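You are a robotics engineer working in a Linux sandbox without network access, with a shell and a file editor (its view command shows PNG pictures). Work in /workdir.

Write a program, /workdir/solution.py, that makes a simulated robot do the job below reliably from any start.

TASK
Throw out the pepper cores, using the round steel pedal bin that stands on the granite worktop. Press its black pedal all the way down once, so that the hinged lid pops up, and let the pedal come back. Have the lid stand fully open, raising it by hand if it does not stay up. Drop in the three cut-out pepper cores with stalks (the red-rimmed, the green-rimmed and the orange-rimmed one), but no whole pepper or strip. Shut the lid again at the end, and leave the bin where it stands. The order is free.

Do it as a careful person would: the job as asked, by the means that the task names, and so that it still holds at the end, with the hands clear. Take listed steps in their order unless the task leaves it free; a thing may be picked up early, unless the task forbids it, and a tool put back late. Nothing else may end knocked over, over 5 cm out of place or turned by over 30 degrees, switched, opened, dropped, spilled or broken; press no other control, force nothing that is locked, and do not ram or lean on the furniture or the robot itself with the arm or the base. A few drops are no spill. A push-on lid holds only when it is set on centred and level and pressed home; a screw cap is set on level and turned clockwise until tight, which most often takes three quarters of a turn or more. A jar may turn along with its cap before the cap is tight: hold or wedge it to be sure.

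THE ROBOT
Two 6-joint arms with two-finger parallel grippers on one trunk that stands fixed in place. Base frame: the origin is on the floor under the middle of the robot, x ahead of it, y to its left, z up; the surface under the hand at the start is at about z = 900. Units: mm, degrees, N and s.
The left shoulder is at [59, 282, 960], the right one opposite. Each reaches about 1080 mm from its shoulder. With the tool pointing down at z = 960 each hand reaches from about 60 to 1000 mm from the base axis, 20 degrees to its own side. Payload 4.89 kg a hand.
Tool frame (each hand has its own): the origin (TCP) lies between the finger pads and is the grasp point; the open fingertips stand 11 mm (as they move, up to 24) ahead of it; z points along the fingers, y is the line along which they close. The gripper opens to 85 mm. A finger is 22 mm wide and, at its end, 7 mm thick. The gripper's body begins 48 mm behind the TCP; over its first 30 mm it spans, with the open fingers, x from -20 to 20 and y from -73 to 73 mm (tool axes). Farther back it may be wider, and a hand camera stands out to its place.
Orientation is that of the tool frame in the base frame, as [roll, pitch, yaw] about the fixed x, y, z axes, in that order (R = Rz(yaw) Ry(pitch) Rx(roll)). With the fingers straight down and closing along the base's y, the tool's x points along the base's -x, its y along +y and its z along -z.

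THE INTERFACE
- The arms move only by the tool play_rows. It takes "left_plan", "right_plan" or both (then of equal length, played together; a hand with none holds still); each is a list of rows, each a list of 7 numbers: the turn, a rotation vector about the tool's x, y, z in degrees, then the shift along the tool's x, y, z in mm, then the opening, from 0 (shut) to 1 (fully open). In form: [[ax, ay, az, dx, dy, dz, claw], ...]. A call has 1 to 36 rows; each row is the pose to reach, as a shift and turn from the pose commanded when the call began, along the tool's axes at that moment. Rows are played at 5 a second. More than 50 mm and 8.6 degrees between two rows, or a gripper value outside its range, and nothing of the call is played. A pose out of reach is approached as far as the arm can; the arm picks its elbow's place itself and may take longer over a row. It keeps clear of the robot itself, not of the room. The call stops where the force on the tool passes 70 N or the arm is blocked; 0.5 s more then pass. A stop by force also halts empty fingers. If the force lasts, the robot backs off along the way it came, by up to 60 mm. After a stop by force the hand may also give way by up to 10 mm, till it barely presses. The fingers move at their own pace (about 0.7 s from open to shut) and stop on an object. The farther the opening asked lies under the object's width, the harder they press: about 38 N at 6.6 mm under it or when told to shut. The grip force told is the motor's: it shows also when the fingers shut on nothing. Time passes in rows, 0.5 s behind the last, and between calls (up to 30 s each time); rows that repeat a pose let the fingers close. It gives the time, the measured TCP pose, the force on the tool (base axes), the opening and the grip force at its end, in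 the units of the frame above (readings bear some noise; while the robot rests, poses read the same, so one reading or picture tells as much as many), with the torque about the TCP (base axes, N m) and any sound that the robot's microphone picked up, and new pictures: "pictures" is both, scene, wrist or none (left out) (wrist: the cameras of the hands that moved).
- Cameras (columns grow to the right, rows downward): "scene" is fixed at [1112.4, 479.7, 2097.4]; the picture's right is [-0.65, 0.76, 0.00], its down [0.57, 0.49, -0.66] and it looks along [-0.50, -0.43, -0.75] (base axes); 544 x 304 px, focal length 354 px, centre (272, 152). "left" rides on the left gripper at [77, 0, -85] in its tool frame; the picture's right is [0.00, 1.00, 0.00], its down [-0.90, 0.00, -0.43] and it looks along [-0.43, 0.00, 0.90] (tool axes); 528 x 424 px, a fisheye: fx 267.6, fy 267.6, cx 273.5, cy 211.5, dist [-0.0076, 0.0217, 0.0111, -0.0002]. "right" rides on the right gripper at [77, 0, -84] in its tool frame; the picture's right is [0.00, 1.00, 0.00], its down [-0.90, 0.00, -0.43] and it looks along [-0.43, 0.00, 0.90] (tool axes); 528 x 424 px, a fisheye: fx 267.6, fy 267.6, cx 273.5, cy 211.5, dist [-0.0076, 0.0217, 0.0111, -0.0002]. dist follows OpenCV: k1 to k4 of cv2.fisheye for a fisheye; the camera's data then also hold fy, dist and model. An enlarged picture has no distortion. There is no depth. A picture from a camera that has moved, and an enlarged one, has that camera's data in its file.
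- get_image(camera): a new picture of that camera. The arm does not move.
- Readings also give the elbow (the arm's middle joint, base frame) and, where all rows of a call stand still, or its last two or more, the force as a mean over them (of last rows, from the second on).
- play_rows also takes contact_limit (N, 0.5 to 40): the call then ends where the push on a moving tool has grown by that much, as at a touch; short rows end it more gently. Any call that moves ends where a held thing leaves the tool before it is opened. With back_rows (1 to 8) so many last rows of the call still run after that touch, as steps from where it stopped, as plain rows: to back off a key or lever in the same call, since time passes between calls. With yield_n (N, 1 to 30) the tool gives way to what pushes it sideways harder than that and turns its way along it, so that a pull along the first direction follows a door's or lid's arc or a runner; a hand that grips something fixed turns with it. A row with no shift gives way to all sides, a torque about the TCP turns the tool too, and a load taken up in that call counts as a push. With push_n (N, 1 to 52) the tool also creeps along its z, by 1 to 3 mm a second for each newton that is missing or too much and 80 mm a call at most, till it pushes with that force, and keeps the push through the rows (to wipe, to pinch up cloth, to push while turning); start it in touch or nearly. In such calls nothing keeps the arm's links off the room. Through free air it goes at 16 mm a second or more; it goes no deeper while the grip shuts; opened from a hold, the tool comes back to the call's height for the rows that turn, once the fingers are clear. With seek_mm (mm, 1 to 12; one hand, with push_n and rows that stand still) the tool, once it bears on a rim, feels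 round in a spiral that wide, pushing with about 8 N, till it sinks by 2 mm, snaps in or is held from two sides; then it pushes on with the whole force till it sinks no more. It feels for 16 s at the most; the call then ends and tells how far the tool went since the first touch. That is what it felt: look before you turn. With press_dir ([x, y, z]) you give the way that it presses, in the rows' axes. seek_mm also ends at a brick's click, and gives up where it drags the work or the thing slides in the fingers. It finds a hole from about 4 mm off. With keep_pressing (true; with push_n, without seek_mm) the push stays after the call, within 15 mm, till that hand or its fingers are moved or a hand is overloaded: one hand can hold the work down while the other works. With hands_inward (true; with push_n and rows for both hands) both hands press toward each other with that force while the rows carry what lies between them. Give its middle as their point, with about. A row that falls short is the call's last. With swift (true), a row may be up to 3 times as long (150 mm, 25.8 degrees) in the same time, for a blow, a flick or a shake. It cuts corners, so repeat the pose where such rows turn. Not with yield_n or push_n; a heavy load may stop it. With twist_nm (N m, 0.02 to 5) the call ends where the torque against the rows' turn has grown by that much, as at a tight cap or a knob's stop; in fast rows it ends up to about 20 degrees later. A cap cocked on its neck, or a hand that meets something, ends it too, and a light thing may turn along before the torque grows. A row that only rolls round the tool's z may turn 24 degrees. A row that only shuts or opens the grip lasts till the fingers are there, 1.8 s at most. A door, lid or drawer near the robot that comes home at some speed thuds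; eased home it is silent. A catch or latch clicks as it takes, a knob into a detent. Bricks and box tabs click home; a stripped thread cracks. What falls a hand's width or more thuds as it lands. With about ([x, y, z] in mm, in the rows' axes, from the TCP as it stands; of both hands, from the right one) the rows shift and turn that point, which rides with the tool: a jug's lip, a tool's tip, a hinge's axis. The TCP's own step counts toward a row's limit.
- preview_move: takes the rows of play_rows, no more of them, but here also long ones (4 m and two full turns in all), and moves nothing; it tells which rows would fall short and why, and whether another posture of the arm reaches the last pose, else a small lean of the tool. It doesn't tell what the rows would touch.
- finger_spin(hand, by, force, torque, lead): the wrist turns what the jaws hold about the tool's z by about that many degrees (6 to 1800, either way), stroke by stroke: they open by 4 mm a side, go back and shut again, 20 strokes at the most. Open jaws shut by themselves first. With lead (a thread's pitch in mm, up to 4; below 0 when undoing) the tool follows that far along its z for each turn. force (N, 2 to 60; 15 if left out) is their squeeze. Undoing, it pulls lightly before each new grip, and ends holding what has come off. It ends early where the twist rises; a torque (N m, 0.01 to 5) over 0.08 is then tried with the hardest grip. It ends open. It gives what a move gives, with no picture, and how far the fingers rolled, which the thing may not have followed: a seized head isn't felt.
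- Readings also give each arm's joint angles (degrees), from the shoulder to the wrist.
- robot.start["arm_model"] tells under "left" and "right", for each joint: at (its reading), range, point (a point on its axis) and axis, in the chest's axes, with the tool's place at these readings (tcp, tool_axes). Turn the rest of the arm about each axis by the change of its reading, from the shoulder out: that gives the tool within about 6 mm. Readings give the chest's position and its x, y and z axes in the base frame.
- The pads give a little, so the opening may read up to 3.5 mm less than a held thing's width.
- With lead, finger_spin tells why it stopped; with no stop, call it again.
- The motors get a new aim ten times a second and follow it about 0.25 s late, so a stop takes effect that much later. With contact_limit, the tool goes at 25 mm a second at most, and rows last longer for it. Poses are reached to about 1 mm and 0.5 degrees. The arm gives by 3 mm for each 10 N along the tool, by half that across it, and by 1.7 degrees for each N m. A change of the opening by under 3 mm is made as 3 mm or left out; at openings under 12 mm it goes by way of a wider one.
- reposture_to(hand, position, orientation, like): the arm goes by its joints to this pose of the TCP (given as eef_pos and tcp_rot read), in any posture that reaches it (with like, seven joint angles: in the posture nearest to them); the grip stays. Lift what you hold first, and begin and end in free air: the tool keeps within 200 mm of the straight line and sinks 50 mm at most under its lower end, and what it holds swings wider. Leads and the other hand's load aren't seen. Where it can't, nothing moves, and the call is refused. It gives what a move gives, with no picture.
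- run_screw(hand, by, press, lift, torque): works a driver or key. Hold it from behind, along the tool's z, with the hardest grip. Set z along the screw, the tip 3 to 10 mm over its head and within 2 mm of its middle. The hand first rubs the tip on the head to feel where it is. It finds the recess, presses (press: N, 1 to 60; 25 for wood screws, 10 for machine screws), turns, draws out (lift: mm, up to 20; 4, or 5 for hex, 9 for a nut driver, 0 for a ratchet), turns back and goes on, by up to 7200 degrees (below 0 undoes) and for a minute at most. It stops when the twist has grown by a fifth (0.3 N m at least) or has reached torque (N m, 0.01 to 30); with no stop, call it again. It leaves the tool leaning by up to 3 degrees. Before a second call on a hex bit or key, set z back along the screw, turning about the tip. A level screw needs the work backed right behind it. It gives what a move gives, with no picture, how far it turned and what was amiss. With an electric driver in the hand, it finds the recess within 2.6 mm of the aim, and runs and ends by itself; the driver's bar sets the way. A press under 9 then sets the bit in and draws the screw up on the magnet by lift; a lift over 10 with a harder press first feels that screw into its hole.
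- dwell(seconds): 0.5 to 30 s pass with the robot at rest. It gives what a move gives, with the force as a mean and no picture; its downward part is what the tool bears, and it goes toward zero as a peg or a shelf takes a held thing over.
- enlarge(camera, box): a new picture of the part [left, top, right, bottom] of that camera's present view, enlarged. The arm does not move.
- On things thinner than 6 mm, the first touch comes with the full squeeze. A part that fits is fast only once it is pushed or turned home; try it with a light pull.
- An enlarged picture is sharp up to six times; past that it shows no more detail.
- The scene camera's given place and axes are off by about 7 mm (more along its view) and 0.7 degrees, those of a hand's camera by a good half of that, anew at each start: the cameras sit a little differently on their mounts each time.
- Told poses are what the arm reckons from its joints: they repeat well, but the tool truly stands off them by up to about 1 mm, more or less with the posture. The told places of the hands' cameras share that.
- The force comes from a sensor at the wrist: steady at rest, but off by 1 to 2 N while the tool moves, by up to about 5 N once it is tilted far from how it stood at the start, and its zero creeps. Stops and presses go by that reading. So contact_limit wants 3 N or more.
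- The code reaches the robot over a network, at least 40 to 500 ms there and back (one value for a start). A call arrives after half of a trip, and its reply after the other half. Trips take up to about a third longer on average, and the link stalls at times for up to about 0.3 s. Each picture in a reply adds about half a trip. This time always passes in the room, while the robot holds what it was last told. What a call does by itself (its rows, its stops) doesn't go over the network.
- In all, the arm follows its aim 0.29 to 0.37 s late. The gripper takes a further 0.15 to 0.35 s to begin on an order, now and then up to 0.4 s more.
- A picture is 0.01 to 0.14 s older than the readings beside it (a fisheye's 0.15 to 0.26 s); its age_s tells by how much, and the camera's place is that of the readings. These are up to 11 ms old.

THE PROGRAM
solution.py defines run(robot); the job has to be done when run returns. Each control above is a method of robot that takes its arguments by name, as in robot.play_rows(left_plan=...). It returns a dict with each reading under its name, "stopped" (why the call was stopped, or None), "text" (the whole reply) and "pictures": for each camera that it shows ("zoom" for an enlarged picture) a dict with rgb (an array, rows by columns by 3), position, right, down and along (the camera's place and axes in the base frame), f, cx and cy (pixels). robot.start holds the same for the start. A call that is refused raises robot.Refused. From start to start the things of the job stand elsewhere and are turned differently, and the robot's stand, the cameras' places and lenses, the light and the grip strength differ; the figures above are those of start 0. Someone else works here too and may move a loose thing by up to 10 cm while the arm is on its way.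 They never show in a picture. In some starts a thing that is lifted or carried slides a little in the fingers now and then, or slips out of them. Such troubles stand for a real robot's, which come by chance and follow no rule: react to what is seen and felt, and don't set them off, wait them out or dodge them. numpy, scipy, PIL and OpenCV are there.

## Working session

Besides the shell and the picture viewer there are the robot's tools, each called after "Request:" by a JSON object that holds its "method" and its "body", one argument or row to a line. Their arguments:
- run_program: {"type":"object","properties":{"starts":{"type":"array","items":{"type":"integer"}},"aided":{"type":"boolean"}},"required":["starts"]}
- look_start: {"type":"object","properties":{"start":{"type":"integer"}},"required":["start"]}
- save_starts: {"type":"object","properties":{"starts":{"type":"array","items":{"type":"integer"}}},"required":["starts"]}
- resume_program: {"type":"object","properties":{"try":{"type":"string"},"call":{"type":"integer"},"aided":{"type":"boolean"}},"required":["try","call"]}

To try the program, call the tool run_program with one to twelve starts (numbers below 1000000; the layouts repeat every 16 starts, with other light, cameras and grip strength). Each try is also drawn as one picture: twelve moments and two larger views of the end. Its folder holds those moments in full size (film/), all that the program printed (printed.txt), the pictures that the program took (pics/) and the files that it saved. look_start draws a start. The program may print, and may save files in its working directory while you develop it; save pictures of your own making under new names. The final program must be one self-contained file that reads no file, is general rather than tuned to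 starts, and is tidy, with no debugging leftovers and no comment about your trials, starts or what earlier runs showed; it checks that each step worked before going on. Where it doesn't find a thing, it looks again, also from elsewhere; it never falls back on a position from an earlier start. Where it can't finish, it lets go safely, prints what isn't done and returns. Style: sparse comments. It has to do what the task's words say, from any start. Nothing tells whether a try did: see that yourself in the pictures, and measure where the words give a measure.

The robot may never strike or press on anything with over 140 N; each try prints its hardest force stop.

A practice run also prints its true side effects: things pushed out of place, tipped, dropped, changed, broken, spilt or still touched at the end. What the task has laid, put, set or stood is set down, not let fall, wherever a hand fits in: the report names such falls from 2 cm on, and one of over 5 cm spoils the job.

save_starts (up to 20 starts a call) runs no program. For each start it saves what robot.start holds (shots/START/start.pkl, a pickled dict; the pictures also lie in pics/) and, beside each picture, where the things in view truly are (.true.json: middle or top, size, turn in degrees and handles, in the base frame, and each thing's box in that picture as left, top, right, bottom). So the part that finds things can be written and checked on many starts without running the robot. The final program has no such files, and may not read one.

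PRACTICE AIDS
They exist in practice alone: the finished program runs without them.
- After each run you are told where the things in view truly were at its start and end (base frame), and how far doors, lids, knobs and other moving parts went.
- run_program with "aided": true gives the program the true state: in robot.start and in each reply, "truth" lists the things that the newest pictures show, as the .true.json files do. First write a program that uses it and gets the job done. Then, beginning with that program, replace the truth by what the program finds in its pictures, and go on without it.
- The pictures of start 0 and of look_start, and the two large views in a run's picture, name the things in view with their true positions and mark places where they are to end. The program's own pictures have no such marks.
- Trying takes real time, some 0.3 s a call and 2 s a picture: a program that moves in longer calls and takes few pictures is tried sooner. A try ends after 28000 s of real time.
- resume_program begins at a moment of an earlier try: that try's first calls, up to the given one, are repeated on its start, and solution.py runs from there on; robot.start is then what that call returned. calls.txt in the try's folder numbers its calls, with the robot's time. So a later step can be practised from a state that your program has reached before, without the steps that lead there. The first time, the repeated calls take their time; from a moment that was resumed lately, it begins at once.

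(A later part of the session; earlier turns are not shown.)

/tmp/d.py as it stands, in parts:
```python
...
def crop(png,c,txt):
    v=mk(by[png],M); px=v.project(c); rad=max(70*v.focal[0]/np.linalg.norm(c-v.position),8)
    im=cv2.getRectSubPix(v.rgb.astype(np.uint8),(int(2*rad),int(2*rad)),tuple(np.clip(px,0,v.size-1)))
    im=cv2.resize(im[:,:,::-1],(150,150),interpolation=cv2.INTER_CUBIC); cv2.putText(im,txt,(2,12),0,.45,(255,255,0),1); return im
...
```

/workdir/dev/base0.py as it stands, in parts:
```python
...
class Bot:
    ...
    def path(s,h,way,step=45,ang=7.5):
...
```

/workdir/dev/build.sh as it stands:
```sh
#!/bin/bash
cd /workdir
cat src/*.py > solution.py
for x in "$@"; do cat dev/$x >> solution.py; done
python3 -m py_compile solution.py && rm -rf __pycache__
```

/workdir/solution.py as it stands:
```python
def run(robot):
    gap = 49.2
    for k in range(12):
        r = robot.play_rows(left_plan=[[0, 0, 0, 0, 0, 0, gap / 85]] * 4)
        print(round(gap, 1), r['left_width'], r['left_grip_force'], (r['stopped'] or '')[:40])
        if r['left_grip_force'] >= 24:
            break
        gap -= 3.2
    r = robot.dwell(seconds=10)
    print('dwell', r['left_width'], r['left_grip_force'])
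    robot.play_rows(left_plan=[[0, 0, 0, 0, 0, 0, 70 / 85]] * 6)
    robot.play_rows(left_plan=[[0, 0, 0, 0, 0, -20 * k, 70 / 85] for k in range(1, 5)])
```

Request:
{"method": "resume_program", "body": {
  "try": "026_start161",
  "call": 65
}}

```text
start 161: the program ran to its end; ended at 141 s after 10 calls; force stops 0; side effects: none; picture: runs/030_start161/film.png
truly, at the start (base frame, mm): pedal middle [598.0, -260.0, 939.0], turned to -0.0 degrees (shut 0.0, open 6.0); pedal bin lid middle [747.0, -266.0, 1263.0], turned to -0.0 degrees (shut 0.0, open 94.0); red pepper core middle [604.0, 59.0, 917.0], turned -168.0 degrees; green pepper core middle [485.0, 261.0, 918.0], turned -179.0 degrees; orange pepper core middle [605.0, 269.0, 917.0], turned -13.0 degrees; red bell pepper middle [480.0, 398.0, 936.0], turned -70.0 degrees; green bell pepper middle [575.0, 414.0, 934.0], turned 105.0 degrees; pedal bin middle [748.0, -266.0, 1072.0], turned -92.0 degrees; lid middle [765.0, 255.0, 959.0], turned 2.0 degrees; lid middle [765.0, 135.0, 959.0], turned -2.0 degrees; food box middle [765.0, 255.0, 930.0], turned 2.0 degrees; red pepper strip middle [710.0, 444.0, 912.0], turned -102.0 degrees; food box middle [765.0, 135.0, 930.0], turned -2.0 degrees; red pepper strip middle [735.0, 452.0, 911.0], turned -81.0 degrees; flat paper towel middle [530.0, 555.0, 900.0], its own corners [[421.0, 619.0, 900.0], [429.0, 480.0, 900.0], [639.0, 491.0, 900.0], [631.0, 630.0, 900.0]], 100% lying open; green pepper strip middle [761.0, 428.0, 911.0], turned 82.0 degrees
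truly, at the end (base frame, mm): pedal middle [598.0, -262.0, 939.0], turned to -0.0 degrees (shut 0.0, open 6.0); pedal bin lid middle [896.0, -271.0, 1374.0], turned to 94.0 degrees (shut 0.0, open 94.0); red pepper core middle [604.0, 61.0, 917.0], turned -169.0 degrees; bin top [748.0, -267.0, 924.0], turned -92.0 degrees; green pepper core middle [485.0, 261.0, 918.0], turned -179.0 degrees; orange pepper core middle [605.0, 269.0, 917.0], turned -13.0 degrees; lid middle [765.0, 135.0, 959.0], turned -2.0 degrees; food box middle [765.0, 135.0, 930.0], turned -2.0 degrees; freezer bag middle [785.0, -50.0, 957.0]; lid middle [765.0, 255.0, 959.0], turned 2.0 degrees; food box middle [765.0, 255.0, 930.0], turned 2.0 degrees; green bell pepper middle [575.0, 414.0, 934.0], turned 105.0 degrees; pedal bin middle [748.0, -267.0, 1072.0], turned -92.0 degrees; red bell pepper middle [480.0, 398.0, 936.0], turned -70.0 degrees; red pepper strip middle [710.0, 444.0, 912.0], turned -102.0 degrees; green pepper strip middle [761.0, 428.0, 911.0], turned 82.0 degrees
truly, parts that move: pedal turns from 0 (shut) to 6 (open) degrees: -0 at the start, -0 to -0 on the way, -0 at the end; pedal bin lid turns from 0 (shut) to 94 (open) degrees: -0 at the start, -0 to 94 on the way, 94 at the end
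49.2 49.3 0.1 
46.0 46.2 0.1 
42.8 43.2 0.1 
39.6 40.8 3.8 
36.4 39.4 13.7 
33.2 38.4 21.6 
30.0 36.4 25.9 
dwell 36.4 25.6
```

```bash
cd /workdir && dev/build.sh && wc -l solution.py && grep -n -E "open\(|truth|print\(|import " solution.py; md5sum solution.py; python3 -c "
print([(s,s%16) for s in (7208,18009,29402,130011,241612,352013,463614,574015,685600,796001,807602,918003,9604,10005,111606,222007)])"
```

```text
1543 solution.py
2:from dataclasses import dataclass, replace
3:from functools import cached_property
4:from itertools import product
6:import cv2
7:import numpy as np
8:from scipy import ndimage
9:from scipy.spatial.transform import Rotation
236:    def is_open(self):
1535:        print(f"Nothing is done: {reason}.")
1543:            print(f"Not done: {name} ({reason}).")
44228decedc17e3b6fbb8e145b13cfdb  solution.py
[(7208, 8), (18009, 9), (29402, 10), (130011, 11), (241612, 12), (352013, 13), (463614, 14), (574015, 15), (685600, 0), (796001, 1), (807602, 2), (918003, 3), (9604, 4), (10005, 5), (111606, 6), (222007, 7)]
```

Request:
{"method": "run_program", "body": {
  "starts": [7208,18009,29402,130011,241612,352013,463614,574015]
}}

```text
start 7208: the program ran to its end; ended at 286 s after 156 calls; force stops 0; side effects: none; picture: runs/031_start7208/film.png
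truly, at the start (base frame, mm): pedal middle [622.0, 144.0, 939.0], turned to -0.0 degrees (shut 0.0, open 6.0); pedal bin lid middle [754.0, 213.0, 1263.0], turned to -0.0 degrees (shut 0.0, open 94.0); red pepper core middle [936.0, -263.0, 917.0], turned -149.0 degrees; green pepper core middle [771.0, -245.0, 918.0], turned 160.0 degrees; orange pepper core middle [912.0, -37.0, 917.0], turned -8.0 degrees; lid middle [635.0, -255.0, 959.0], turned -178.0 degrees; lid middle [635.0, -135.0, 959.0], turned 178.0 degrees; food box middle [635.0, -255.0, 930.0], turned -178.0 degrees; kitchen scale middle [380.0, -300.0, 909.0], turned -180.0 degrees; pedal bin middle [755.0, 213.0, 1072.0], turned -63.0 degrees; food box middle [635.0, -135.0, 930.0], turned 178.0 degrees; kitchen scale tare button middle [325.0, -214.0, 919.0], slid to -0.0 (shut 0.0, open 2.0); freezer bag middle [613.0, 55.0, 950.0]; green pepper strip middle [614.0, -446.0, 911.0], turned 104.0 degrees; green pepper strip middle [639.0, -428.0, 911.0], turned -98.0 degrees; spinner crank middle [380.0, -593.0, 1051.0], turned to 0.0 degrees (shut 0.0, open 360.0)
truly, at the end (base frame, mm): pedal middle [621.0, 145.0, 939.0], turned to -0.0 degrees (shut 0.0, open 6.0); pedal bin lid middle [754.0, 213.0, 1263.0], turned to -0.0 degrees (shut 0.0, open 94.0); spinner crank middle [380.0, -593.0, 1051.0], turned to 0.0 degrees (shut 0.0, open 360.0)
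truly, parts that move: pedal turns from 0 (shut) to 6 (open) degrees: -0 at the start, -0 to 6.5 on the way, -0 at the end; pedal bin lid turns from 0 (shut) to 94 (open) degrees: -0 at the start, -0 to 94 on the way, -0 at the end; kitchen scale tare button slides from 0 (shut) to 2 (open) mm: -0 at the start, -0 to -0 on the way, -0 at the end; spinner crank turns from 0 (shut) to 360 (open) degrees: 0 at the start, 0 to 0 on the way, 0 at the end

start 18009: the program ran to its end; ended at 271 s after 152 calls; force stops 0; side effects: none; picture: runs/031_start18009/film.png
truly, at the start (base frame, mm): pedal middle [466.0, -262.0, 939.0], turned to -0.0 degrees (shut 0.0, open 6.0); pedal bin lid middle [602.0, -200.0, 1263.0], turned to -0.0 degrees (shut 0.0, open 94.0); red pepper core middle [900.0, 280.0, 917.0], turned 165.0 degrees; green pepper core middle [695.0, 273.0, 918.0], turned -63.0 degrees; orange pepper core middle [748.0, 109.0, 917.0], turned -34.0 degrees; pedal bin middle [602.0, -199.0, 1072.0], turned -65.0 degrees
truly, at the end (base frame, mm): pedal middle [464.0, -259.0, 939.0], turned to -0.0 degrees (shut 0.0, open 6.0); pedal bin lid middle [600.0, -199.0, 1263.0], turned to -0.0 degrees (shut 0.0, open 94.0)
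truly, parts that move: pedal turns from 0 (shut) to 6 (open) degrees: -0 at the start, -0 to 6.5 on the way, -0 at the end; pedal bin lid turns from 0 (shut) to 94 (open) degrees: -0 at the start, -0 to 94 on the way, -0 at the end; top island drawer slides from 0 (shut) to 475 (open) mm: 0 at the start, 0 to 0 on the way, 0 at the end; second island drawer slides from 0 (shut) to 475 (open) mm: 0 at the start, 0 to 0 on the way, 0 at the end

start 29402: the program ran to its end; ended at 284 s after 154 calls; force stops 0; side effects: none; picture: runs/031_start29402/film.png
truly, at the start (base frame, mm): pedal middle [614.0, -221.0, 939.0], turned to -0.0 degrees (shut 0.0, open 6.0); pedal bin lid middle [711.0, -109.0, 1263.0], turned to -0.0 degrees (shut 0.0, open 94.0); red pepper core middle [856.0, 206.0, 917.0], turned -129.0 degrees; green pepper core middle [886.0, 94.0, 918.0], turned 139.0 degrees; orange pepper core middle [920.0, 267.0, 917.0], turned -53.0 degrees; pedal bin middle [712.0, -108.0, 1072.0], turned -41.0 degrees
truly, at the end (base frame, mm): pedal middle [609.0, -219.0, 939.0], turned to -0.0 degrees (shut 0.0, open 6.0); pedal bin lid middle [709.0, -108.0, 1263.0], turned to -0.0 degrees (shut 0.0, open 94.0)
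truly, parts that move: pedal turns from 0 (shut) to 6 (open) degrees: -0 at the start, -0 to 6.5 on the way, -0 at the end; pedal bin lid turns from 0 (shut) to 94 (open) degrees: -0 at the start, -0 to 94 on the way, -0 at the end

start 130011: the program ran to its end; ended at 322 s after 157 calls; force stops 0; side effects: none; picture: runs/031_start130011/film.png
truly, at the start (base frame, mm): pedal middle [545.0, -137.0, 939.0], turned to -0.0 degrees (shut 0.0, open 6.0); pedal bin lid middle [613.0, -5.0, 1263.0], turned to -0.0 degrees (shut 0.0, open 94.0); red pepper core middle [814.0, 338.0, 917.0], turned 35.0 degrees; green pepper core middle [842.0, 236.0, 918.0], turned 13.0 degrees; orange pepper core middle [744.0, 197.0, 917.0], turned 46.0 degrees; pedal bin middle [614.0, -4.0, 1072.0], turned -27.0 degrees; freezer bag middle [803.0, -95.0, 957.0]; paper towel sheet middle [487.0, -291.0, 788.0], its own corners [[368.0, -250.0, 802.0], [528.0, -409.0, 802.0], [584.0, -354.0, 736.0], [424.0, -194.0, 736.0]], 62% lying open
truly, at the end (base frame, mm): pedal middle [544.0, -137.0, 939.0], turned to -0.0 degrees (shut 0.0, open 6.0); pedal bin lid middle [613.0, -5.0, 1263.0], turned to -0.0 degrees (shut 0.0, open 94.0)
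truly, parts that move: pedal turns from 0 (shut) to 6 (open) degrees: -0 at the start, -0 to 6.5 on the way, -0 at the end; pedal bin lid turns from 0 (shut) to 94 (open) degrees: -0 at the start, -0 to 94 on the way, -0 at the end

start 241612: the program ran to its end; ended at 284 s after 159 calls; force stops 0; side effects: none; picture: runs/031_start241612/film.png
truly, at the start (base frame, mm): pedal middle [457.0, -168.0, 939.0], turned to -0.0 degrees (shut 0.0, open 6.0); pedal bin lid middle [605.0, -186.0, 1263.0], turned to -0.0 degrees (shut 0.0, open 94.0); red pepper core middle [704.0, 32.0, 917.0], turned 73.0 degrees; green pepper core middle [565.0, 88.0, 918.0], turned -122.0 degrees; orange pepper core middle [611.0, 237.0, 917.0], turned -94.0 degrees; red bell pepper middle [580.0, 398.0, 936.0], turned -70.0 degrees; pedal bin middle [606.0, -186.0, 1072.0], turned -97.0 degrees; green bell pepper middle [675.0, 414.0, 934.0], turned 105.0 degrees; lid middle [865.0, 255.0, 959.0], turned 2.0 degrees; flat paper towel middle [630.0, 555.0, 900.0], its own corners [[521.0, 619.0, 900.0], [529.0, 480.0, 900.0], [739.0, 491.0, 900.0], [731.0, 630.0, 900.0]], 100% lying open
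truly, at the end (base frame, mm): pedal middle [457.0, -167.0, 939.0], turned to -0.0 degrees (shut 0.0, open 6.0); pedal bin lid middle [605.0, -186.0, 1263.0], turned to -0.0 degrees (shut 0.0, open 94.0)
truly, parts that move: pedal turns from 0 (shut) to 6 (open) degrees: -0 at the start, -0 to 6.5 on the way, -0 at the end; pedal bin lid turns from 0 (shut) to 94 (open) degrees: -0 at the start, -0 to 94 on the way, -0 at the end; top island drawer slides from 0 (shut) to 475 (open) mm: 0 at the start, 0 to 0 on the way, 0 at the end; second island drawer slides from 0 (shut) to 475 (open) mm: 0 at the start, 0 to 0 on the way, 0 at the end

start 352013: the program ran to its end; ended at 270 s after 160 calls; force stops 0; side effects: none; picture: runs/031_start352013/film.png
truly, at the start (base frame, mm): pedal middle [640.0, -7.0, 939.0], turned to -0.0 degrees (shut 0.0, open 6.0); pedal bin lid middle [721.0, -131.0, 1263.0], turned to -0.0 degrees (shut 0.0, open 94.0); red pepper core middle [761.0, 97.0, 917.0], turned 67.0 degrees; green pepper core middle [547.0, 135.0, 918.0], turned -150.0 degrees; orange pepper core middle [631.0, 222.0, 917.0], turned 134.0 degrees; pedal bin middle [722.0, -132.0, 1072.0], turned -147.0 degrees; red bell pepper middle [580.0, 498.0, 936.0], turned -70.0 degrees; green bell pepper middle [675.0, 514.0, 934.0], turned 105.0 degrees; lid middle [865.0, 235.0, 959.0], turned -2.0 degrees; lid middle [865.0, 355.0, 959.0], turned 2.0 degrees
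truly, at the end (base frame, mm): pedal middle [639.0, -7.0, 939.0], turned to -0.0 degrees (shut 0.0, open 6.0); pedal bin lid middle [721.0, -131.0, 1263.0], turned to -0.0 degrees (shut 0.0, open 94.0); bin top [722.0, -132.0, 924.0], turned -147.0 degrees; green pepper core middle [771.0, -161.0, 940.0], turned 144.0 degrees
truly, parts that move: pedal turns from 0 (shut) to 6 (open) degrees: -0 at the start, -0 to 6.5 on the way, -0 at the end; pedal bin lid turns from 0 (shut) to 94 (open) degrees: -0 at the start, -0 to 94 on the way, -0 at the end; right island cupboard door turns from 0 (shut) to 108 (open) degrees: 0 at the start, 0 to 0 on the way, 0 at the end

start 463614: the program ran to its end; ended at 343 s after 160 calls; force stops 0; side effects: none; picture: runs/031_start463614/film.png
truly, at the start (base frame, mm): pedal middle [562.0, -243.0, 939.0], turned to -0.0 degrees (shut 0.0, open 6.0); pedal bin lid middle [555.0, -392.0, 1263.0], turned to -0.0 degrees (shut 0.0, open 94.0); red pepper core middle [466.0, 23.0, 917.0], turned -111.0 degrees; green pepper core middle [593.0, -64.0, 918.0], turned -162.0 degrees; orange pepper core middle [498.0, -97.0, 917.0], turned -30.0 degrees; red bell pepper middle [480.0, 198.0, 936.0], turned -70.0 degrees; green bell pepper middle [575.0, 214.0, 934.0], turned 105.0 degrees; pedal bin middle [555.0, -393.0, 1072.0], turned 177.0 degrees; flat paper towel middle [530.0, 355.0, 900.0], its own corners [[421.0, 419.0, 900.0], [429.0, 280.0, 900.0], [639.0, 291.0, 900.0], [631.0, 430.0, 900.0]], 100% lying open; red pepper strip middle [505.0, 468.0, 918.0], turned -2.0 degrees; red pepper strip middle [492.0, 487.0, 918.0], turned -12.0 degrees; red pepper strip middle [710.0,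 244.0, 912.0], turned -102.0 degrees; orange pepper strip middle [573.0, 495.0, 918.0], turned -82.0 degrees; red pepper strip middle [735.0, 252.0, 911.0], turned -81.0 degrees; orange pepper strip middle [595.0, 505.0, 919.0], turned -94.0 degrees; dinner plate middle [750.0, 240.0, 910.0], turned -90.0 degrees
truly, at the end (base frame, mm): pedal middle [561.0, -243.0, 939.0], turned to -0.0 degrees (shut 0.0, open 6.0); pedal bin lid middle [555.0, -392.0, 1263.0], turned to -0.0 degrees (shut 0.0, open 94.0); green pepper core middle [520.0, -453.0, 940.0], turned -160.0 degrees
truly, parts that move: pedal turns from 0 (shut) to 6 (open) degrees: -0 at the start, -0 to 6.5 on the way, -0 at the end; pedal bin lid turns from 0 (shut) to 94 (open) degrees: -0 at the start, -0 to 94 on the way, -0 at the end

start 574015: the program ran to its end; ended at 257 s after 150 calls; force stops 0; side effects: none; picture: runs/031_start574015/film.png
truly, at the start (base frame, mm): pedal middle [570.0, 252.0, 939.0], turned to -0.0 degrees (shut 0.0, open 6.0); pedal bin lid middle [717.0, 278.0, 1263.0], turned to -0.0 degrees (shut 0.0, open 94.0); red pepper core middle [774.0, -67.0, 917.0], turned 29.0 degrees; green pepper core middle [880.0, -275.0, 918.0], turned 1.0 degrees; orange pepper core middle [866.0, -137.0, 917.0], turned -167.0 degrees; lid middle [635.0, -255.0, 959.0], turned -178.0 degrees; pedal bin middle [718.0, 278.0, 1072.0], turned -80.0 degrees; lid middle [635.0, -135.0, 959.0], turned 178.0 degrees; food box middle [635.0, -255.0, 930.0], turned -178.0 degrees; kitchen scale middle [380.0, -300.0, 909.0], turned -180.0 degrees; food box middle [635.0, -135.0, 930.0], turned 178.0 degrees; freezer bag middle [615.0, 50.0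, 957.0]; kitchen scale tare button middle [325.0, -214.0, 919.0], slid to -0.0 (shut 0.0, open 2.0); green pepper strip middle [614.0, -446.0, 911.0], turned 104.0 degrees; green pepper strip middle [639.0, -428.0, 911.0], turned -98.0 degrees; spinner crank middle [380.0, -593.0, 1051.0], turned to 0.0 degrees (shut 0.0, open 360.0)
truly, at the end (base frame, mm): pedal middle [570.0, 254.0, 939.0], turned to -0.0 degrees (shut 0.0, open 6.0); pedal bin lid middle [717.0, 278.0, 1263.0], turned to -0.0 degrees (shut 0.0, open 94.0); spinner crank middle [380.0, -593.0, 1051.0], turned to 0.0 degrees (shut 0.0, open 360.0)
truly, parts that move: pedal turns from 0 (shut) to 6 (open) degrees: -0 at the start, -0 to 6.5 on the way, -0 at the end; pedal bin lid turns from 0 (shut) to 94 (open) degrees: -0 at the start, -0 to 94 on the way, -0 at the end; kitchen scale tare button slides from 0 (shut) to 2 (open) mm: -0 at the start, -0 to -0 on the way, -0 at the end; spinner crank turns from 0 (shut) to 360 (open) degrees: 0 at the start, 0 to 0 on the way, 0 at the end
```

```bash
cd /workdir && md5sum solution.py && for d in runs/031_*; do echo $d "printed: [$(cat $d/printed.txt)]" $(ls $d/pics/*.png | wc -l); done; ls runs/031_start7208/pics | head -80 | tr '\n' ' '; python3 -c "
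from PIL import Image
import glob
print(Image.open(sorted(glob.glob('runs/031_start7208/film/*'))[0]).size)"
```

```text
44228decedc17e3b6fbb8e145b13cfdb  solution.py
runs/031_start130011 printed: [] 37
runs/031_start18009 printed: [] 37
runs/031_start241612 printed: [] 37
runs/031_start29402 printed: [] 38
runs/031_start352013 printed: [] 38
runs/031_start463614 printed: [] 37
runs/031_start574015 printed: [] 37
runs/031_start7208 printed: [] 38
000_left.json 000_left.png 000_right.json 000_right.png 000_scene.json 000_scene.png 004_left.json 004_left.png 005_right.json 005_right.png 006_scene.json 006_scene.png 010_left.json 010_left.png 013_left.json 013_left.png 017_left.json 017_left.png 018_right.json 018_right.png 019_scene.json 019_scene.png 027_left.json 027_left.png 028_scene.json 028_scene.png 044_left.json 044_left.png 045_scene.json 045_scene.png 050_left.json 050_left.png 051_scene.json 051_scene.png 066_left.json 066_left.png 067_scene.json 067_scene.png 071_right.json 071_right.png 075_right.json 075_right.png 077_right.json 077_right.png 098_right.json 098_right.png 099_scene.json 099_scene.png 106_right.json 106_right.png 110_right.json 110_right.png 113_right.json 113_right.png 132_right.json 132_right.png 133_scene.json 133_scene.png 140_right.json 140_right.png 144_right.json 144_right.png 146_right.json 146_right.png 164_right.json 164_right.png 165_scene.json 165_scene.png 175_left.json 175_left.png 176_scene.json 176_scene.png 182_left.json 182_left.png 183_scene.json 183_scene.png (640, 400)
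```

Request:
{"method": "run_program", "body": {
  "starts": [685600,796001,807602,918003,9604,10005,111606,222007]
}}

```text
start 685600: the program ran to its end; ended at 283 s after 154 calls; force stops 0; side effects: none; picture: runs/032_start685600/film.png
truly, at the start (base frame, mm): pedal middle [608.0, 288.0, 939.0], turned to -0.0 degrees (shut 0.0, open 6.0); pedal bin lid middle [716.0, 186.0, 1263.0], turned to -0.0 degrees (shut 0.0, open 94.0); red pepper core middle [865.0, -289.0, 917.0], turned -48.0 degrees; green pepper core middle [919.0, -215.0, 918.0], turned -7.0 degrees; orange pepper core middle [670.0, -85.0, 917.0], turned -89.0 degrees; lid middle [585.0, -305.0, 959.0], turned -178.0 degrees; lid middle [585.0, -185.0, 959.0], turned 178.0 degrees; food box middle [585.0, -305.0, 930.0], turned -178.0 degrees; food box middle [585.0, -185.0, 930.0], turned 178.0 degrees; pedal bin middle [717.0, 185.0, 1072.0], turned -133.0 degrees; kitchen scale middle [330.0, -350.0, 909.0], turned -180.0 degrees; green pepper strip middle [589.0, -478.0, 911.0], turned -98.0 degrees; green pepper strip middle [564.0, -496.0, 911.0], turned 104.0 degrees; kitchen scale tare button middle [275.0, -264.0, 919.0], slid to -0.0 (shut 0.0, open 2.0); freezer bag middle [565.0, 0.0, 957.0]; dinner plate middle [600.0, -490.0, 910.0], turned 90.0 degrees
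truly, at the end (base frame, mm): pedal middle [606.0, 287.0, 939.0], turned to -0.0 degrees (shut 0.0, open 6.0); pedal bin lid middle [715.0, 185.0, 1263.0], turned to -0.0 degrees (shut 0.0, open 94.0); red pepper core middle [637.0, 231.0, 940.0], turned -123.0 degrees; green pepper core middle [673.0, 219.0, 943.0], turned 108.0 degrees; orange pepper core middle [792.0, 143.0, 940.0], turned -101.0 degrees
truly, parts that move: pedal turns from 0 (shut) to 6 (open) degrees: -0 at the start, -0 to 6.5 on the way, -0 at the end; pedal bin lid turns from 0 (shut) to 94 (open) degrees: -0 at the start, -0 to 94 on the way, -0 at the end; kitchen scale tare button slides from 0 (shut) to 2 (open) mm: -0 at the start, -0 to -0 on the way, -0 at the end

start 796001: the program ran to its end; ended at 276 s after 157 calls; force stops 0; side effects: none; picture: runs/032_start796001/film.png
truly, at the start (base frame, mm): pedal middle [598.0, -260.0, 939.0], turned to -0.0 degrees (shut 0.0, open 6.0); pedal bin lid middle [747.0, -266.0, 1263.0], turned to -0.0 degrees (shut 0.0, open 94.0); red pepper core middle [604.0, 59.0, 917.0], turned -168.0 degrees; green pepper core middle [485.0, 261.0, 918.0], turned -179.0 degrees; orange pepper core middle [605.0, 269.0, 917.0], turned -13.0 degrees; red bell pepper middle [480.0, 398.0, 936.0], turned -70.0 degrees; green bell pepper middle [575.0, 414.0, 934.0], turned 105.0 degrees; pedal bin middle [748.0, -266.0, 1072.0], turned -92.0 degrees; lid middle [765.0, 255.0, 959.0], turned 2.0 degrees; lid middle [765.0, 135.0, 959.0], turned -2.0 degrees; food box middle [765.0, 255.0, 930.0], turned 2.0 degrees; red pepper strip middle [710.0, 444.0, 912.0], turned -102.0 degrees; food box middle [765.0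, 135.0, 930.0], turned -2.0 degrees; red pepper strip middle [735.0, 452.0, 911.0], turned -81.0 degrees; flat paper towel middle [530.0, 555.0, 900.0], its own corners [[421.0, 619.0, 900.0], [429.0, 480.0, 900.0], [639.0, 491.0, 900.0], [631.0, 630.0, 900.0]], 100% lying open; green pepper strip middle [761.0, 428.0, 911.0], turned 82.0 degrees
truly, at the end (base frame, mm): pedal middle [598.0, -261.0, 939.0], turned to -0.0 degrees (shut 0.0, open 6.0); pedal bin lid middle [747.0, -266.0, 1263.0], turned to -0.0 degrees (shut 0.0, open 94.0); orange pepper core middle [688.0, -237.0, 940.0], turned 147.0 degrees
truly, parts that move: pedal turns from 0 (shut) to 6 (open) degrees: -0 at the start, -0 to 6.5 on the way, -0 at the end; pedal bin lid turns from 0 (shut) to 94 (open) degrees: -0 at the start, -0 to 94 on the way, -0 at the end

start 807602: the program ran to its end; ended at 285 s after 160 calls; force stops 0; side effects: none; picture: runs/032_start807602/film.png
truly, at the start (base frame, mm): pedal middle [630.0, 188.0, 939.0], turned to -0.0 degrees (shut 0.0, open 6.0); pedal bin lid middle [779.0, 190.0, 1263.0], turned to -0.0 degrees (shut 0.0, open 94.0); red pepper core middle [770.0, -154.0, 917.0], turned 36.0 degrees; green pepper core middle [907.0, -207.0, 918.0], turned -56.0 degrees; orange pepper core middle [765.0, 6.0, 917.0], turned 0.0 degrees; lid middle [585.0, -205.0, 959.0], turned -178.0 degrees; food box middle [585.0, -205.0, 930.0], turned -178.0 degrees; freezer bag middle [565.0, 100.0, 957.0]; lid middle [585.0, -85.0, 959.0], turned 178.0 degrees; green pepper strip middle [589.0, -378.0, 911.0], turned -98.0 degrees; green pepper strip middle [564.0, -396.0, 911.0], turned 104.0 degrees; dinner plate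 middle [600.0, -390.0, 910.0], turned 90.0 degrees; red pepper strip middle [615.0, -402.0, 911.0], turned 99.0 degrees; red pepper strip middle [640.0, -394.0, 912.0], turned 78.0 degrees; spinner crank middle [330.0, -543.0, 1051.0], turned to 0.0 degrees (shut 0.0, open 360.0); kitchen scale middle [330.0, -250.0, 909.0], turned -180.0 degrees
truly, at the end (base frame, mm): pedal middle [630.0, 191.0, 939.0], turned to -0.0 degrees (shut 0.0, open 6.0); pedal bin lid middle [779.0, 191.0, 1263.0], turned to -0.0 degrees (shut 0.0, open 94.0); spinner crank middle [330.0, -543.0, 1051.0], turned to 0.0 degrees (shut 0.0, open 360.0); salad spinner lid middle [330.0, -550.0, 1030.0], turned 90.0 degrees
truly, parts that move: pedal turns from 0 (shut) to 6 (open) degrees: -0 at the start, -0 to 6.5 on the way, -0 at the end; pedal bin lid turns from 0 (shut) to 94 (open) degrees: -0 at the start, -0 to 94 on the way, -0 at the end; spinner crank turns from 0 (shut) to 360 (open) degrees: 0 at the start, 0 to 0 on the way, 0 at the end

start 918003: the program ran to its end; ended at 351 s after 155 calls; force stops 0; side effects: none; picture: runs/032_start918003/film.png
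truly, at the start (base frame, mm): pedal middle [779.0, 65.0, 939.0], turned to -0.0 degrees (shut 0.0, open 6.0); pedal bin lid middle [828.0, -76.0, 1263.0], turned to -0.0 degrees (shut 0.0, open 94.0); red pepper core middle [781.0, -384.0, 917.0], turned 58.0 degrees; green pepper core middle [715.0, -293.0, 918.0], turned 109.0 degrees; orange pepper core middle [906.0, -346.0, 917.0], turned 70.0 degrees; freezer bag middle [615.0, -250.0, 957.0]; lid middle [635.0, -435.0, 959.0], turned 178.0 degrees; food box middle [635.0, -435.0, 930.0], turned 178.0 degrees; lid middle [635.0, -555.0, 959.0], turned -178.0 degrees; food box middle [635.0, -555.0, 930.0], turned -178.0 degrees; kitchen scale tare button middle [325.0, -514.0, 919.0], slid to -0.0 (shut 0.0, open 2.0)
truly, at the end (base frame, mm): pedal middle [771.0, 63.0, 939.0], turned to -0.0 degrees (shut 0.0, open 6.0); pedal bin lid middle [824.0, -76.0, 1263.0], turned to -0.0 degrees (shut 0.0, open 94.0); red pepper core middle [914.0, -44.0, 943.0], turned -53.0 degrees; green pepper core middle [826.0, 18.0, 940.0], turned 138.0 degrees
truly, parts that move: pedal turns from 0 (shut) to 6 (open) degrees: -0 at the start, -0 to 6.5 on the way, -0 at the end; pedal bin lid turns from 0 (shut) to 94 (open) degrees: -0 at the start, -0 to 94 on the way, -0 at the end; kitchen scale tare button slides from 0 (shut) to 2 (open) mm: -0 at the start, -0 to -0 on the way, -0 at the end; top island drawer slides from 0 (shut) to 475 (open) mm: 0 at the start, 0 to 0 on the way, 0 at the end; second island drawer slides from 0 (shut) to 475 (open) mm: 0 at the start, 0 to 0 on the way, 0 at the end

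start 9604: the program ran to its end; ended at 358 s after 159 calls; force stops 0; side effects: none; picture: runs/032_start9604/film.png
truly, at the start (base frame, mm): pedal middle [783.0, -229.0, 939.0], turned to -0.0 degrees (shut 0.0, open 6.0); pedal bin lid middle [823.0, -86.0, 1263.0], turned to -0.0 degrees (shut 0.0, open 94.0); red pepper core middle [880.0, 151.0, 917.0], turned -112.0 degrees; green pepper core middle [830.0, 303.0, 918.0], turned 15.0 degrees; orange pepper core middle [719.0, 129.0, 917.0], turned -171.0 degrees; red bell pepper middle [730.0, 448.0, 936.0], turned -70.0 degrees; pedal bin middle [823.0, -85.0, 1072.0], turned -16.0 degrees
truly, at the end (base frame, mm): pedal middle [782.0, -229.0, 939.0], turned to -0.0 degrees (shut 0.0, open 6.0); pedal bin lid middle [822.0, -86.0, 1263.0], turned to -0.0 degrees (shut 0.0, open 94.0); red pepper core middle [821.0, -177.0, 941.0], turned -130.0 degrees; bin top [823.0, -85.0, 924.0], turned -16.0 degrees; green pepper core middle [901.0, -84.0, 942.0], turned 41.0 degrees
truly, parts that move: pedal turns from 0 (shut) to 6 (open) degrees: -0 at the start, -0 to 6.5 on the way, -0 at the end; pedal bin lid turns from 0 (shut) to 94 (open) degrees: -0 at the start, -0 to 94 on the way, -0 at the end

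start 10005: the program ran to its end; ended at 307 s after 157 calls; force stops 0; side effects: none; picture: runs/032_start10005/film.png
truly, at the start (base frame, mm): pedal middle [716.0, -87.0, 939.0], turned to -0.0 degrees (shut 0.0, open 6.0); pedal bin lid middle [794.0, -213.0, 1263.0], turned to -0.0 degrees (shut 0.0, open 94.0); red pepper core middle [703.0, 54.0, 917.0], turned -158.0 degrees; green pepper core middle [815.0, 221.0, 918.0], turned 99.0 degrees; orange pepper core middle [721.0, 162.0, 917.0], turned 150.0 degrees; red bell pepper middle [730.0, 348.0, 936.0], turned -70.0 degrees; pedal bin middle [795.0, -214.0, 1072.0], turned -148.0 degrees; green bell pepper middle [825.0, 364.0, 934.0], turned 105.0 degrees
truly, at the end (base frame, mm): pedal middle [714.0, -87.0, 939.0], turned to -0.0 degrees (shut 0.0, open 6.0); pedal bin lid middle [794.0, -213.0, 1263.0], turned to -0.0 degrees (shut 0.0, open 94.0); green pepper core middle [773.0, -173.0, 942.0], turned 161.0 degrees
truly, parts that move: pedal turns from 0 (shut) to 6 (open) degrees: -0 at the start, -0 to 6.5 on the way, -0 at the end; pedal bin lid turns from 0 (shut) to 94 (open) degrees: -0 at the start, -0 to 94 on the way, -0 at the end; right island cupboard door turns from 0 (shut) to 108 (open) degrees: 0 at the start, 0 to 0 on the way, 0 at the end; top island drawer slides from 0 (shut) to 475 (open) mm: 0 at the start, 0 to 0 on the way, 0 at the end; second island drawer slides from 0 (shut) to 475 (open) mm: 0 at the start, 0 to 0 on the way, 0 at the end

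start 111606: the program ran to its end; ended at 293 s after 153 calls; force stops 0; side effects: none; picture: runs/032_start111606/film.png
truly, at the start (base frame, mm): pedal middle [494.0, -149.0, 939.0], turned to -0.0 degrees (shut 0.0, open 6.0); pedal bin lid middle [617.0, -232.0, 1263.0], turned to -0.0 degrees (shut 0.0, open 94.0); red pepper core middle [456.0, 78.0, 917.0], turned -3.0 degrees; green pepper core middle [502.0, 258.0, 918.0], turned -82.0 degrees; orange pepper core middle [538.0, 111.0, 917.0], turned 108.0 degrees; red bell pepper middle [480.0, 398.0, 936.0], turned -70.0 degrees; green bell pepper middle [575.0, 414.0, 934.0], turned 105.0 degrees; pedal bin middle [618.0, -233.0, 1072.0], turned -124.0 degrees; lid middle [765.0, 255.0, 959.0], turned 2.0 degrees; lid middle [765.0, 135.0, 959.0], turned -2.0 degrees; food box middle [765.0, 255.0, 930.0], turned 2.0 degrees; red pepper strip middle [710.0, 444.0, 912.0], turned -102.0 degrees; food box middle [765.0, 135.0, 930.0], turned -2.0 degrees; red pepper strip middle [735.0, 452.0, 911.0], turned -81.0 degrees; flat paper towel middle [530.0, 555.0, 900.0], its own corners [[421.0, 619.0, 900.0], [429.0, 480.0, 900.0], [639.0, 491.0, 900.0], [631.0, 630.0, 900.0]], 100% lying open; green pepper strip middle [761.0, 428.0, 911.0], turned 82.0 degrees
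truly, at the end (base frame, mm): pedal middle [493.0, -149.0, 939.0], turned to -0.0 degrees (shut 0.0, open 6.0); pedal bin lid middle [617.0, -233.0, 1263.0], turned to -0.0 degrees (shut 0.0, open 94.0); orange pepper core middle [698.0, -282.0, 940.0], turned 17.0 degrees
truly, parts that move: pedal turns from 0 (shut) to 6 (open) degrees: -0 at the start, -0 to 6.5 on the way, -0 at the end; pedal bin lid turns from 0 (shut) to 94 (open) degrees: -0 at the start, -0 to 94 on the way, -0 at the end; right island cupboard door turns from 0 (shut) to 108 (open) degrees: 0 at the start, 0 to 0 on the way, 0 at the end; top island drawer slides from 0 (shut) to 475 (open) mm: 0 at the start, 0 to 0 on the way, 0 at the end; second island drawer slides from 0 (shut) to 475 (open) mm: 0 at the start, 0 to 0 on the way, 0 at the end

start 222007: the program ran to its end; ended at 319 s after 153 calls; force stops 0; side effects: none; picture: runs/032_start222007/film.png
truly, at the start (base frame, mm): pedal middle [596.0, -198.0, 939.0], turned to -0.0 degrees (shut 0.0, open 6.0); pedal bin lid middle [730.0, -264.0, 1263.0], turned to -0.0 degrees (shut 0.0, open 94.0); red pepper core middle [542.0, 271.0, 917.0], turned 176.0 degrees; green pepper core middle [514.0, 95.0, 918.0], turned -131.0 degrees; orange pepper core middle [439.0, 219.0, 917.0], turned -172.0 degrees; red bell pepper middle [480.0, 398.0, 936.0], turned -70.0 degrees; green bell pepper middle [575.0, 414.0, 934.0], turned 105.0 degrees; pedal bin middle [731.0, -264.0, 1072.0], turned -116.0 degrees; lid middle [765.0, 255.0, 959.0], turned 2.0 degrees; lid middle [765.0, 135.0, 959.0], turned -2.0 degrees; food box middle [765.0, 255.0, 930.0], turned 2.0 degrees; red pepper strip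 middle [710.0, 444.0, 912.0], turned -102.0 degrees; food box middle [765.0, 135.0, 930.0], turned -2.0 degrees; red pepper strip middle [735.0, 452.0, 911.0], turned -81.0 degrees; flat paper towel middle [530.0, 555.0, 900.0], its own corners [[421.0, 619.0, 900.0], [429.0, 480.0, 900.0], [639.0, 491.0, 900.0], [631.0, 630.0, 900.0]], 100% lying open; green pepper strip middle [761.0, 428.0, 911.0], turned 82.0 degrees
truly, at the end (base frame, mm): pedal middle [595.0, -201.0, 939.0], turned to -0.0 degrees (shut 0.0, open 6.0); pedal bin lid middle [729.0, -264.0, 1263.0], turned to -0.0 degrees (shut 0.0, open 94.0); green pepper core middle [723.0, -247.0, 942.0], turned 112.0 degrees
truly, parts that move: pedal turns from 0 (shut) to 6 (open) degrees: -0 at the start, -0 to 6.5 on the way, -0 at the end; pedal bin lid turns from 0 (shut) to 94 (open) degrees: -0 at the start, -0 to 94 on the way, -0 at the end; top island drawer slides from 0 (shut) to 475 (open) mm: 0 at the start, 0 to 0 on the way, 0 at the end
```

```bash
cd /workdir && md5sum solution.py && for d in runs/031_* runs/032_*; do echo -n "$(basename $d)[$(cat $d/printed.txt)] "; cmp -s $d/solution.py solution.py || echo DIFFERENT; done; echo; cat > dev/final_check.py <<'E'
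import glob, json, os, sys
import numpy as np
from PIL import Image, ImageDraw
runs = sorted(glob.glob('/workdir/runs/031_*')) + sorted(glob.glob('/workdir/runs/032_*'))
W, H = 300, 240
for g in range(4):
    sheet = Image.new('RGB', (5 * W + 120, 4 * H))
    for r, d in enumerate(runs[4 * g:4 * g + 4]):
        pics = sorted(p for p in glob.glob(d + '/pics/*.png') if not os.path.basename(p).startswith('000'))
        scenes = [i for i, p in enumerate(pics) if 'scene' in p]
        drops = [pics[i - 1] for i in scenes[-5:-2]]
        film = sorted(glob.glob(d + '/film/*.png'))
        x = 0
        for p in (film[0], film[-1]):
            sheet.paste(Image.open(p).convert('RGB').crop((100, 110, 460, 380)).resize((W + 60, H)), (x, r * H)); x += W + 60
        for p in drops:
            sheet.paste(Image.open(p).convert('RGB').resize((W, H)), (x, r * H)); x += W
        ImageDraw.Draw(sheet).text((3, r * H + 3), os.path.basename(d), fill='yellow')
    sheet.save(f'/tmp/final_{g}.png')
E
python3 dev/final_check.py
```

```text
44228decedc17e3b6fbb8e145b13cfdb  solution.py
031_start130011[] 031_start18009[] 031_start241612[] 031_start29402[] 031_start352013[] 031_start463614[] 031_start574015[] 031_start7208[] 032_start10005[] 032_start111606[] 032_start222007[] 032_start685600[] 032_start796001[] 032_start807602[] 032_start918003[] 032_start9604[] 
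```

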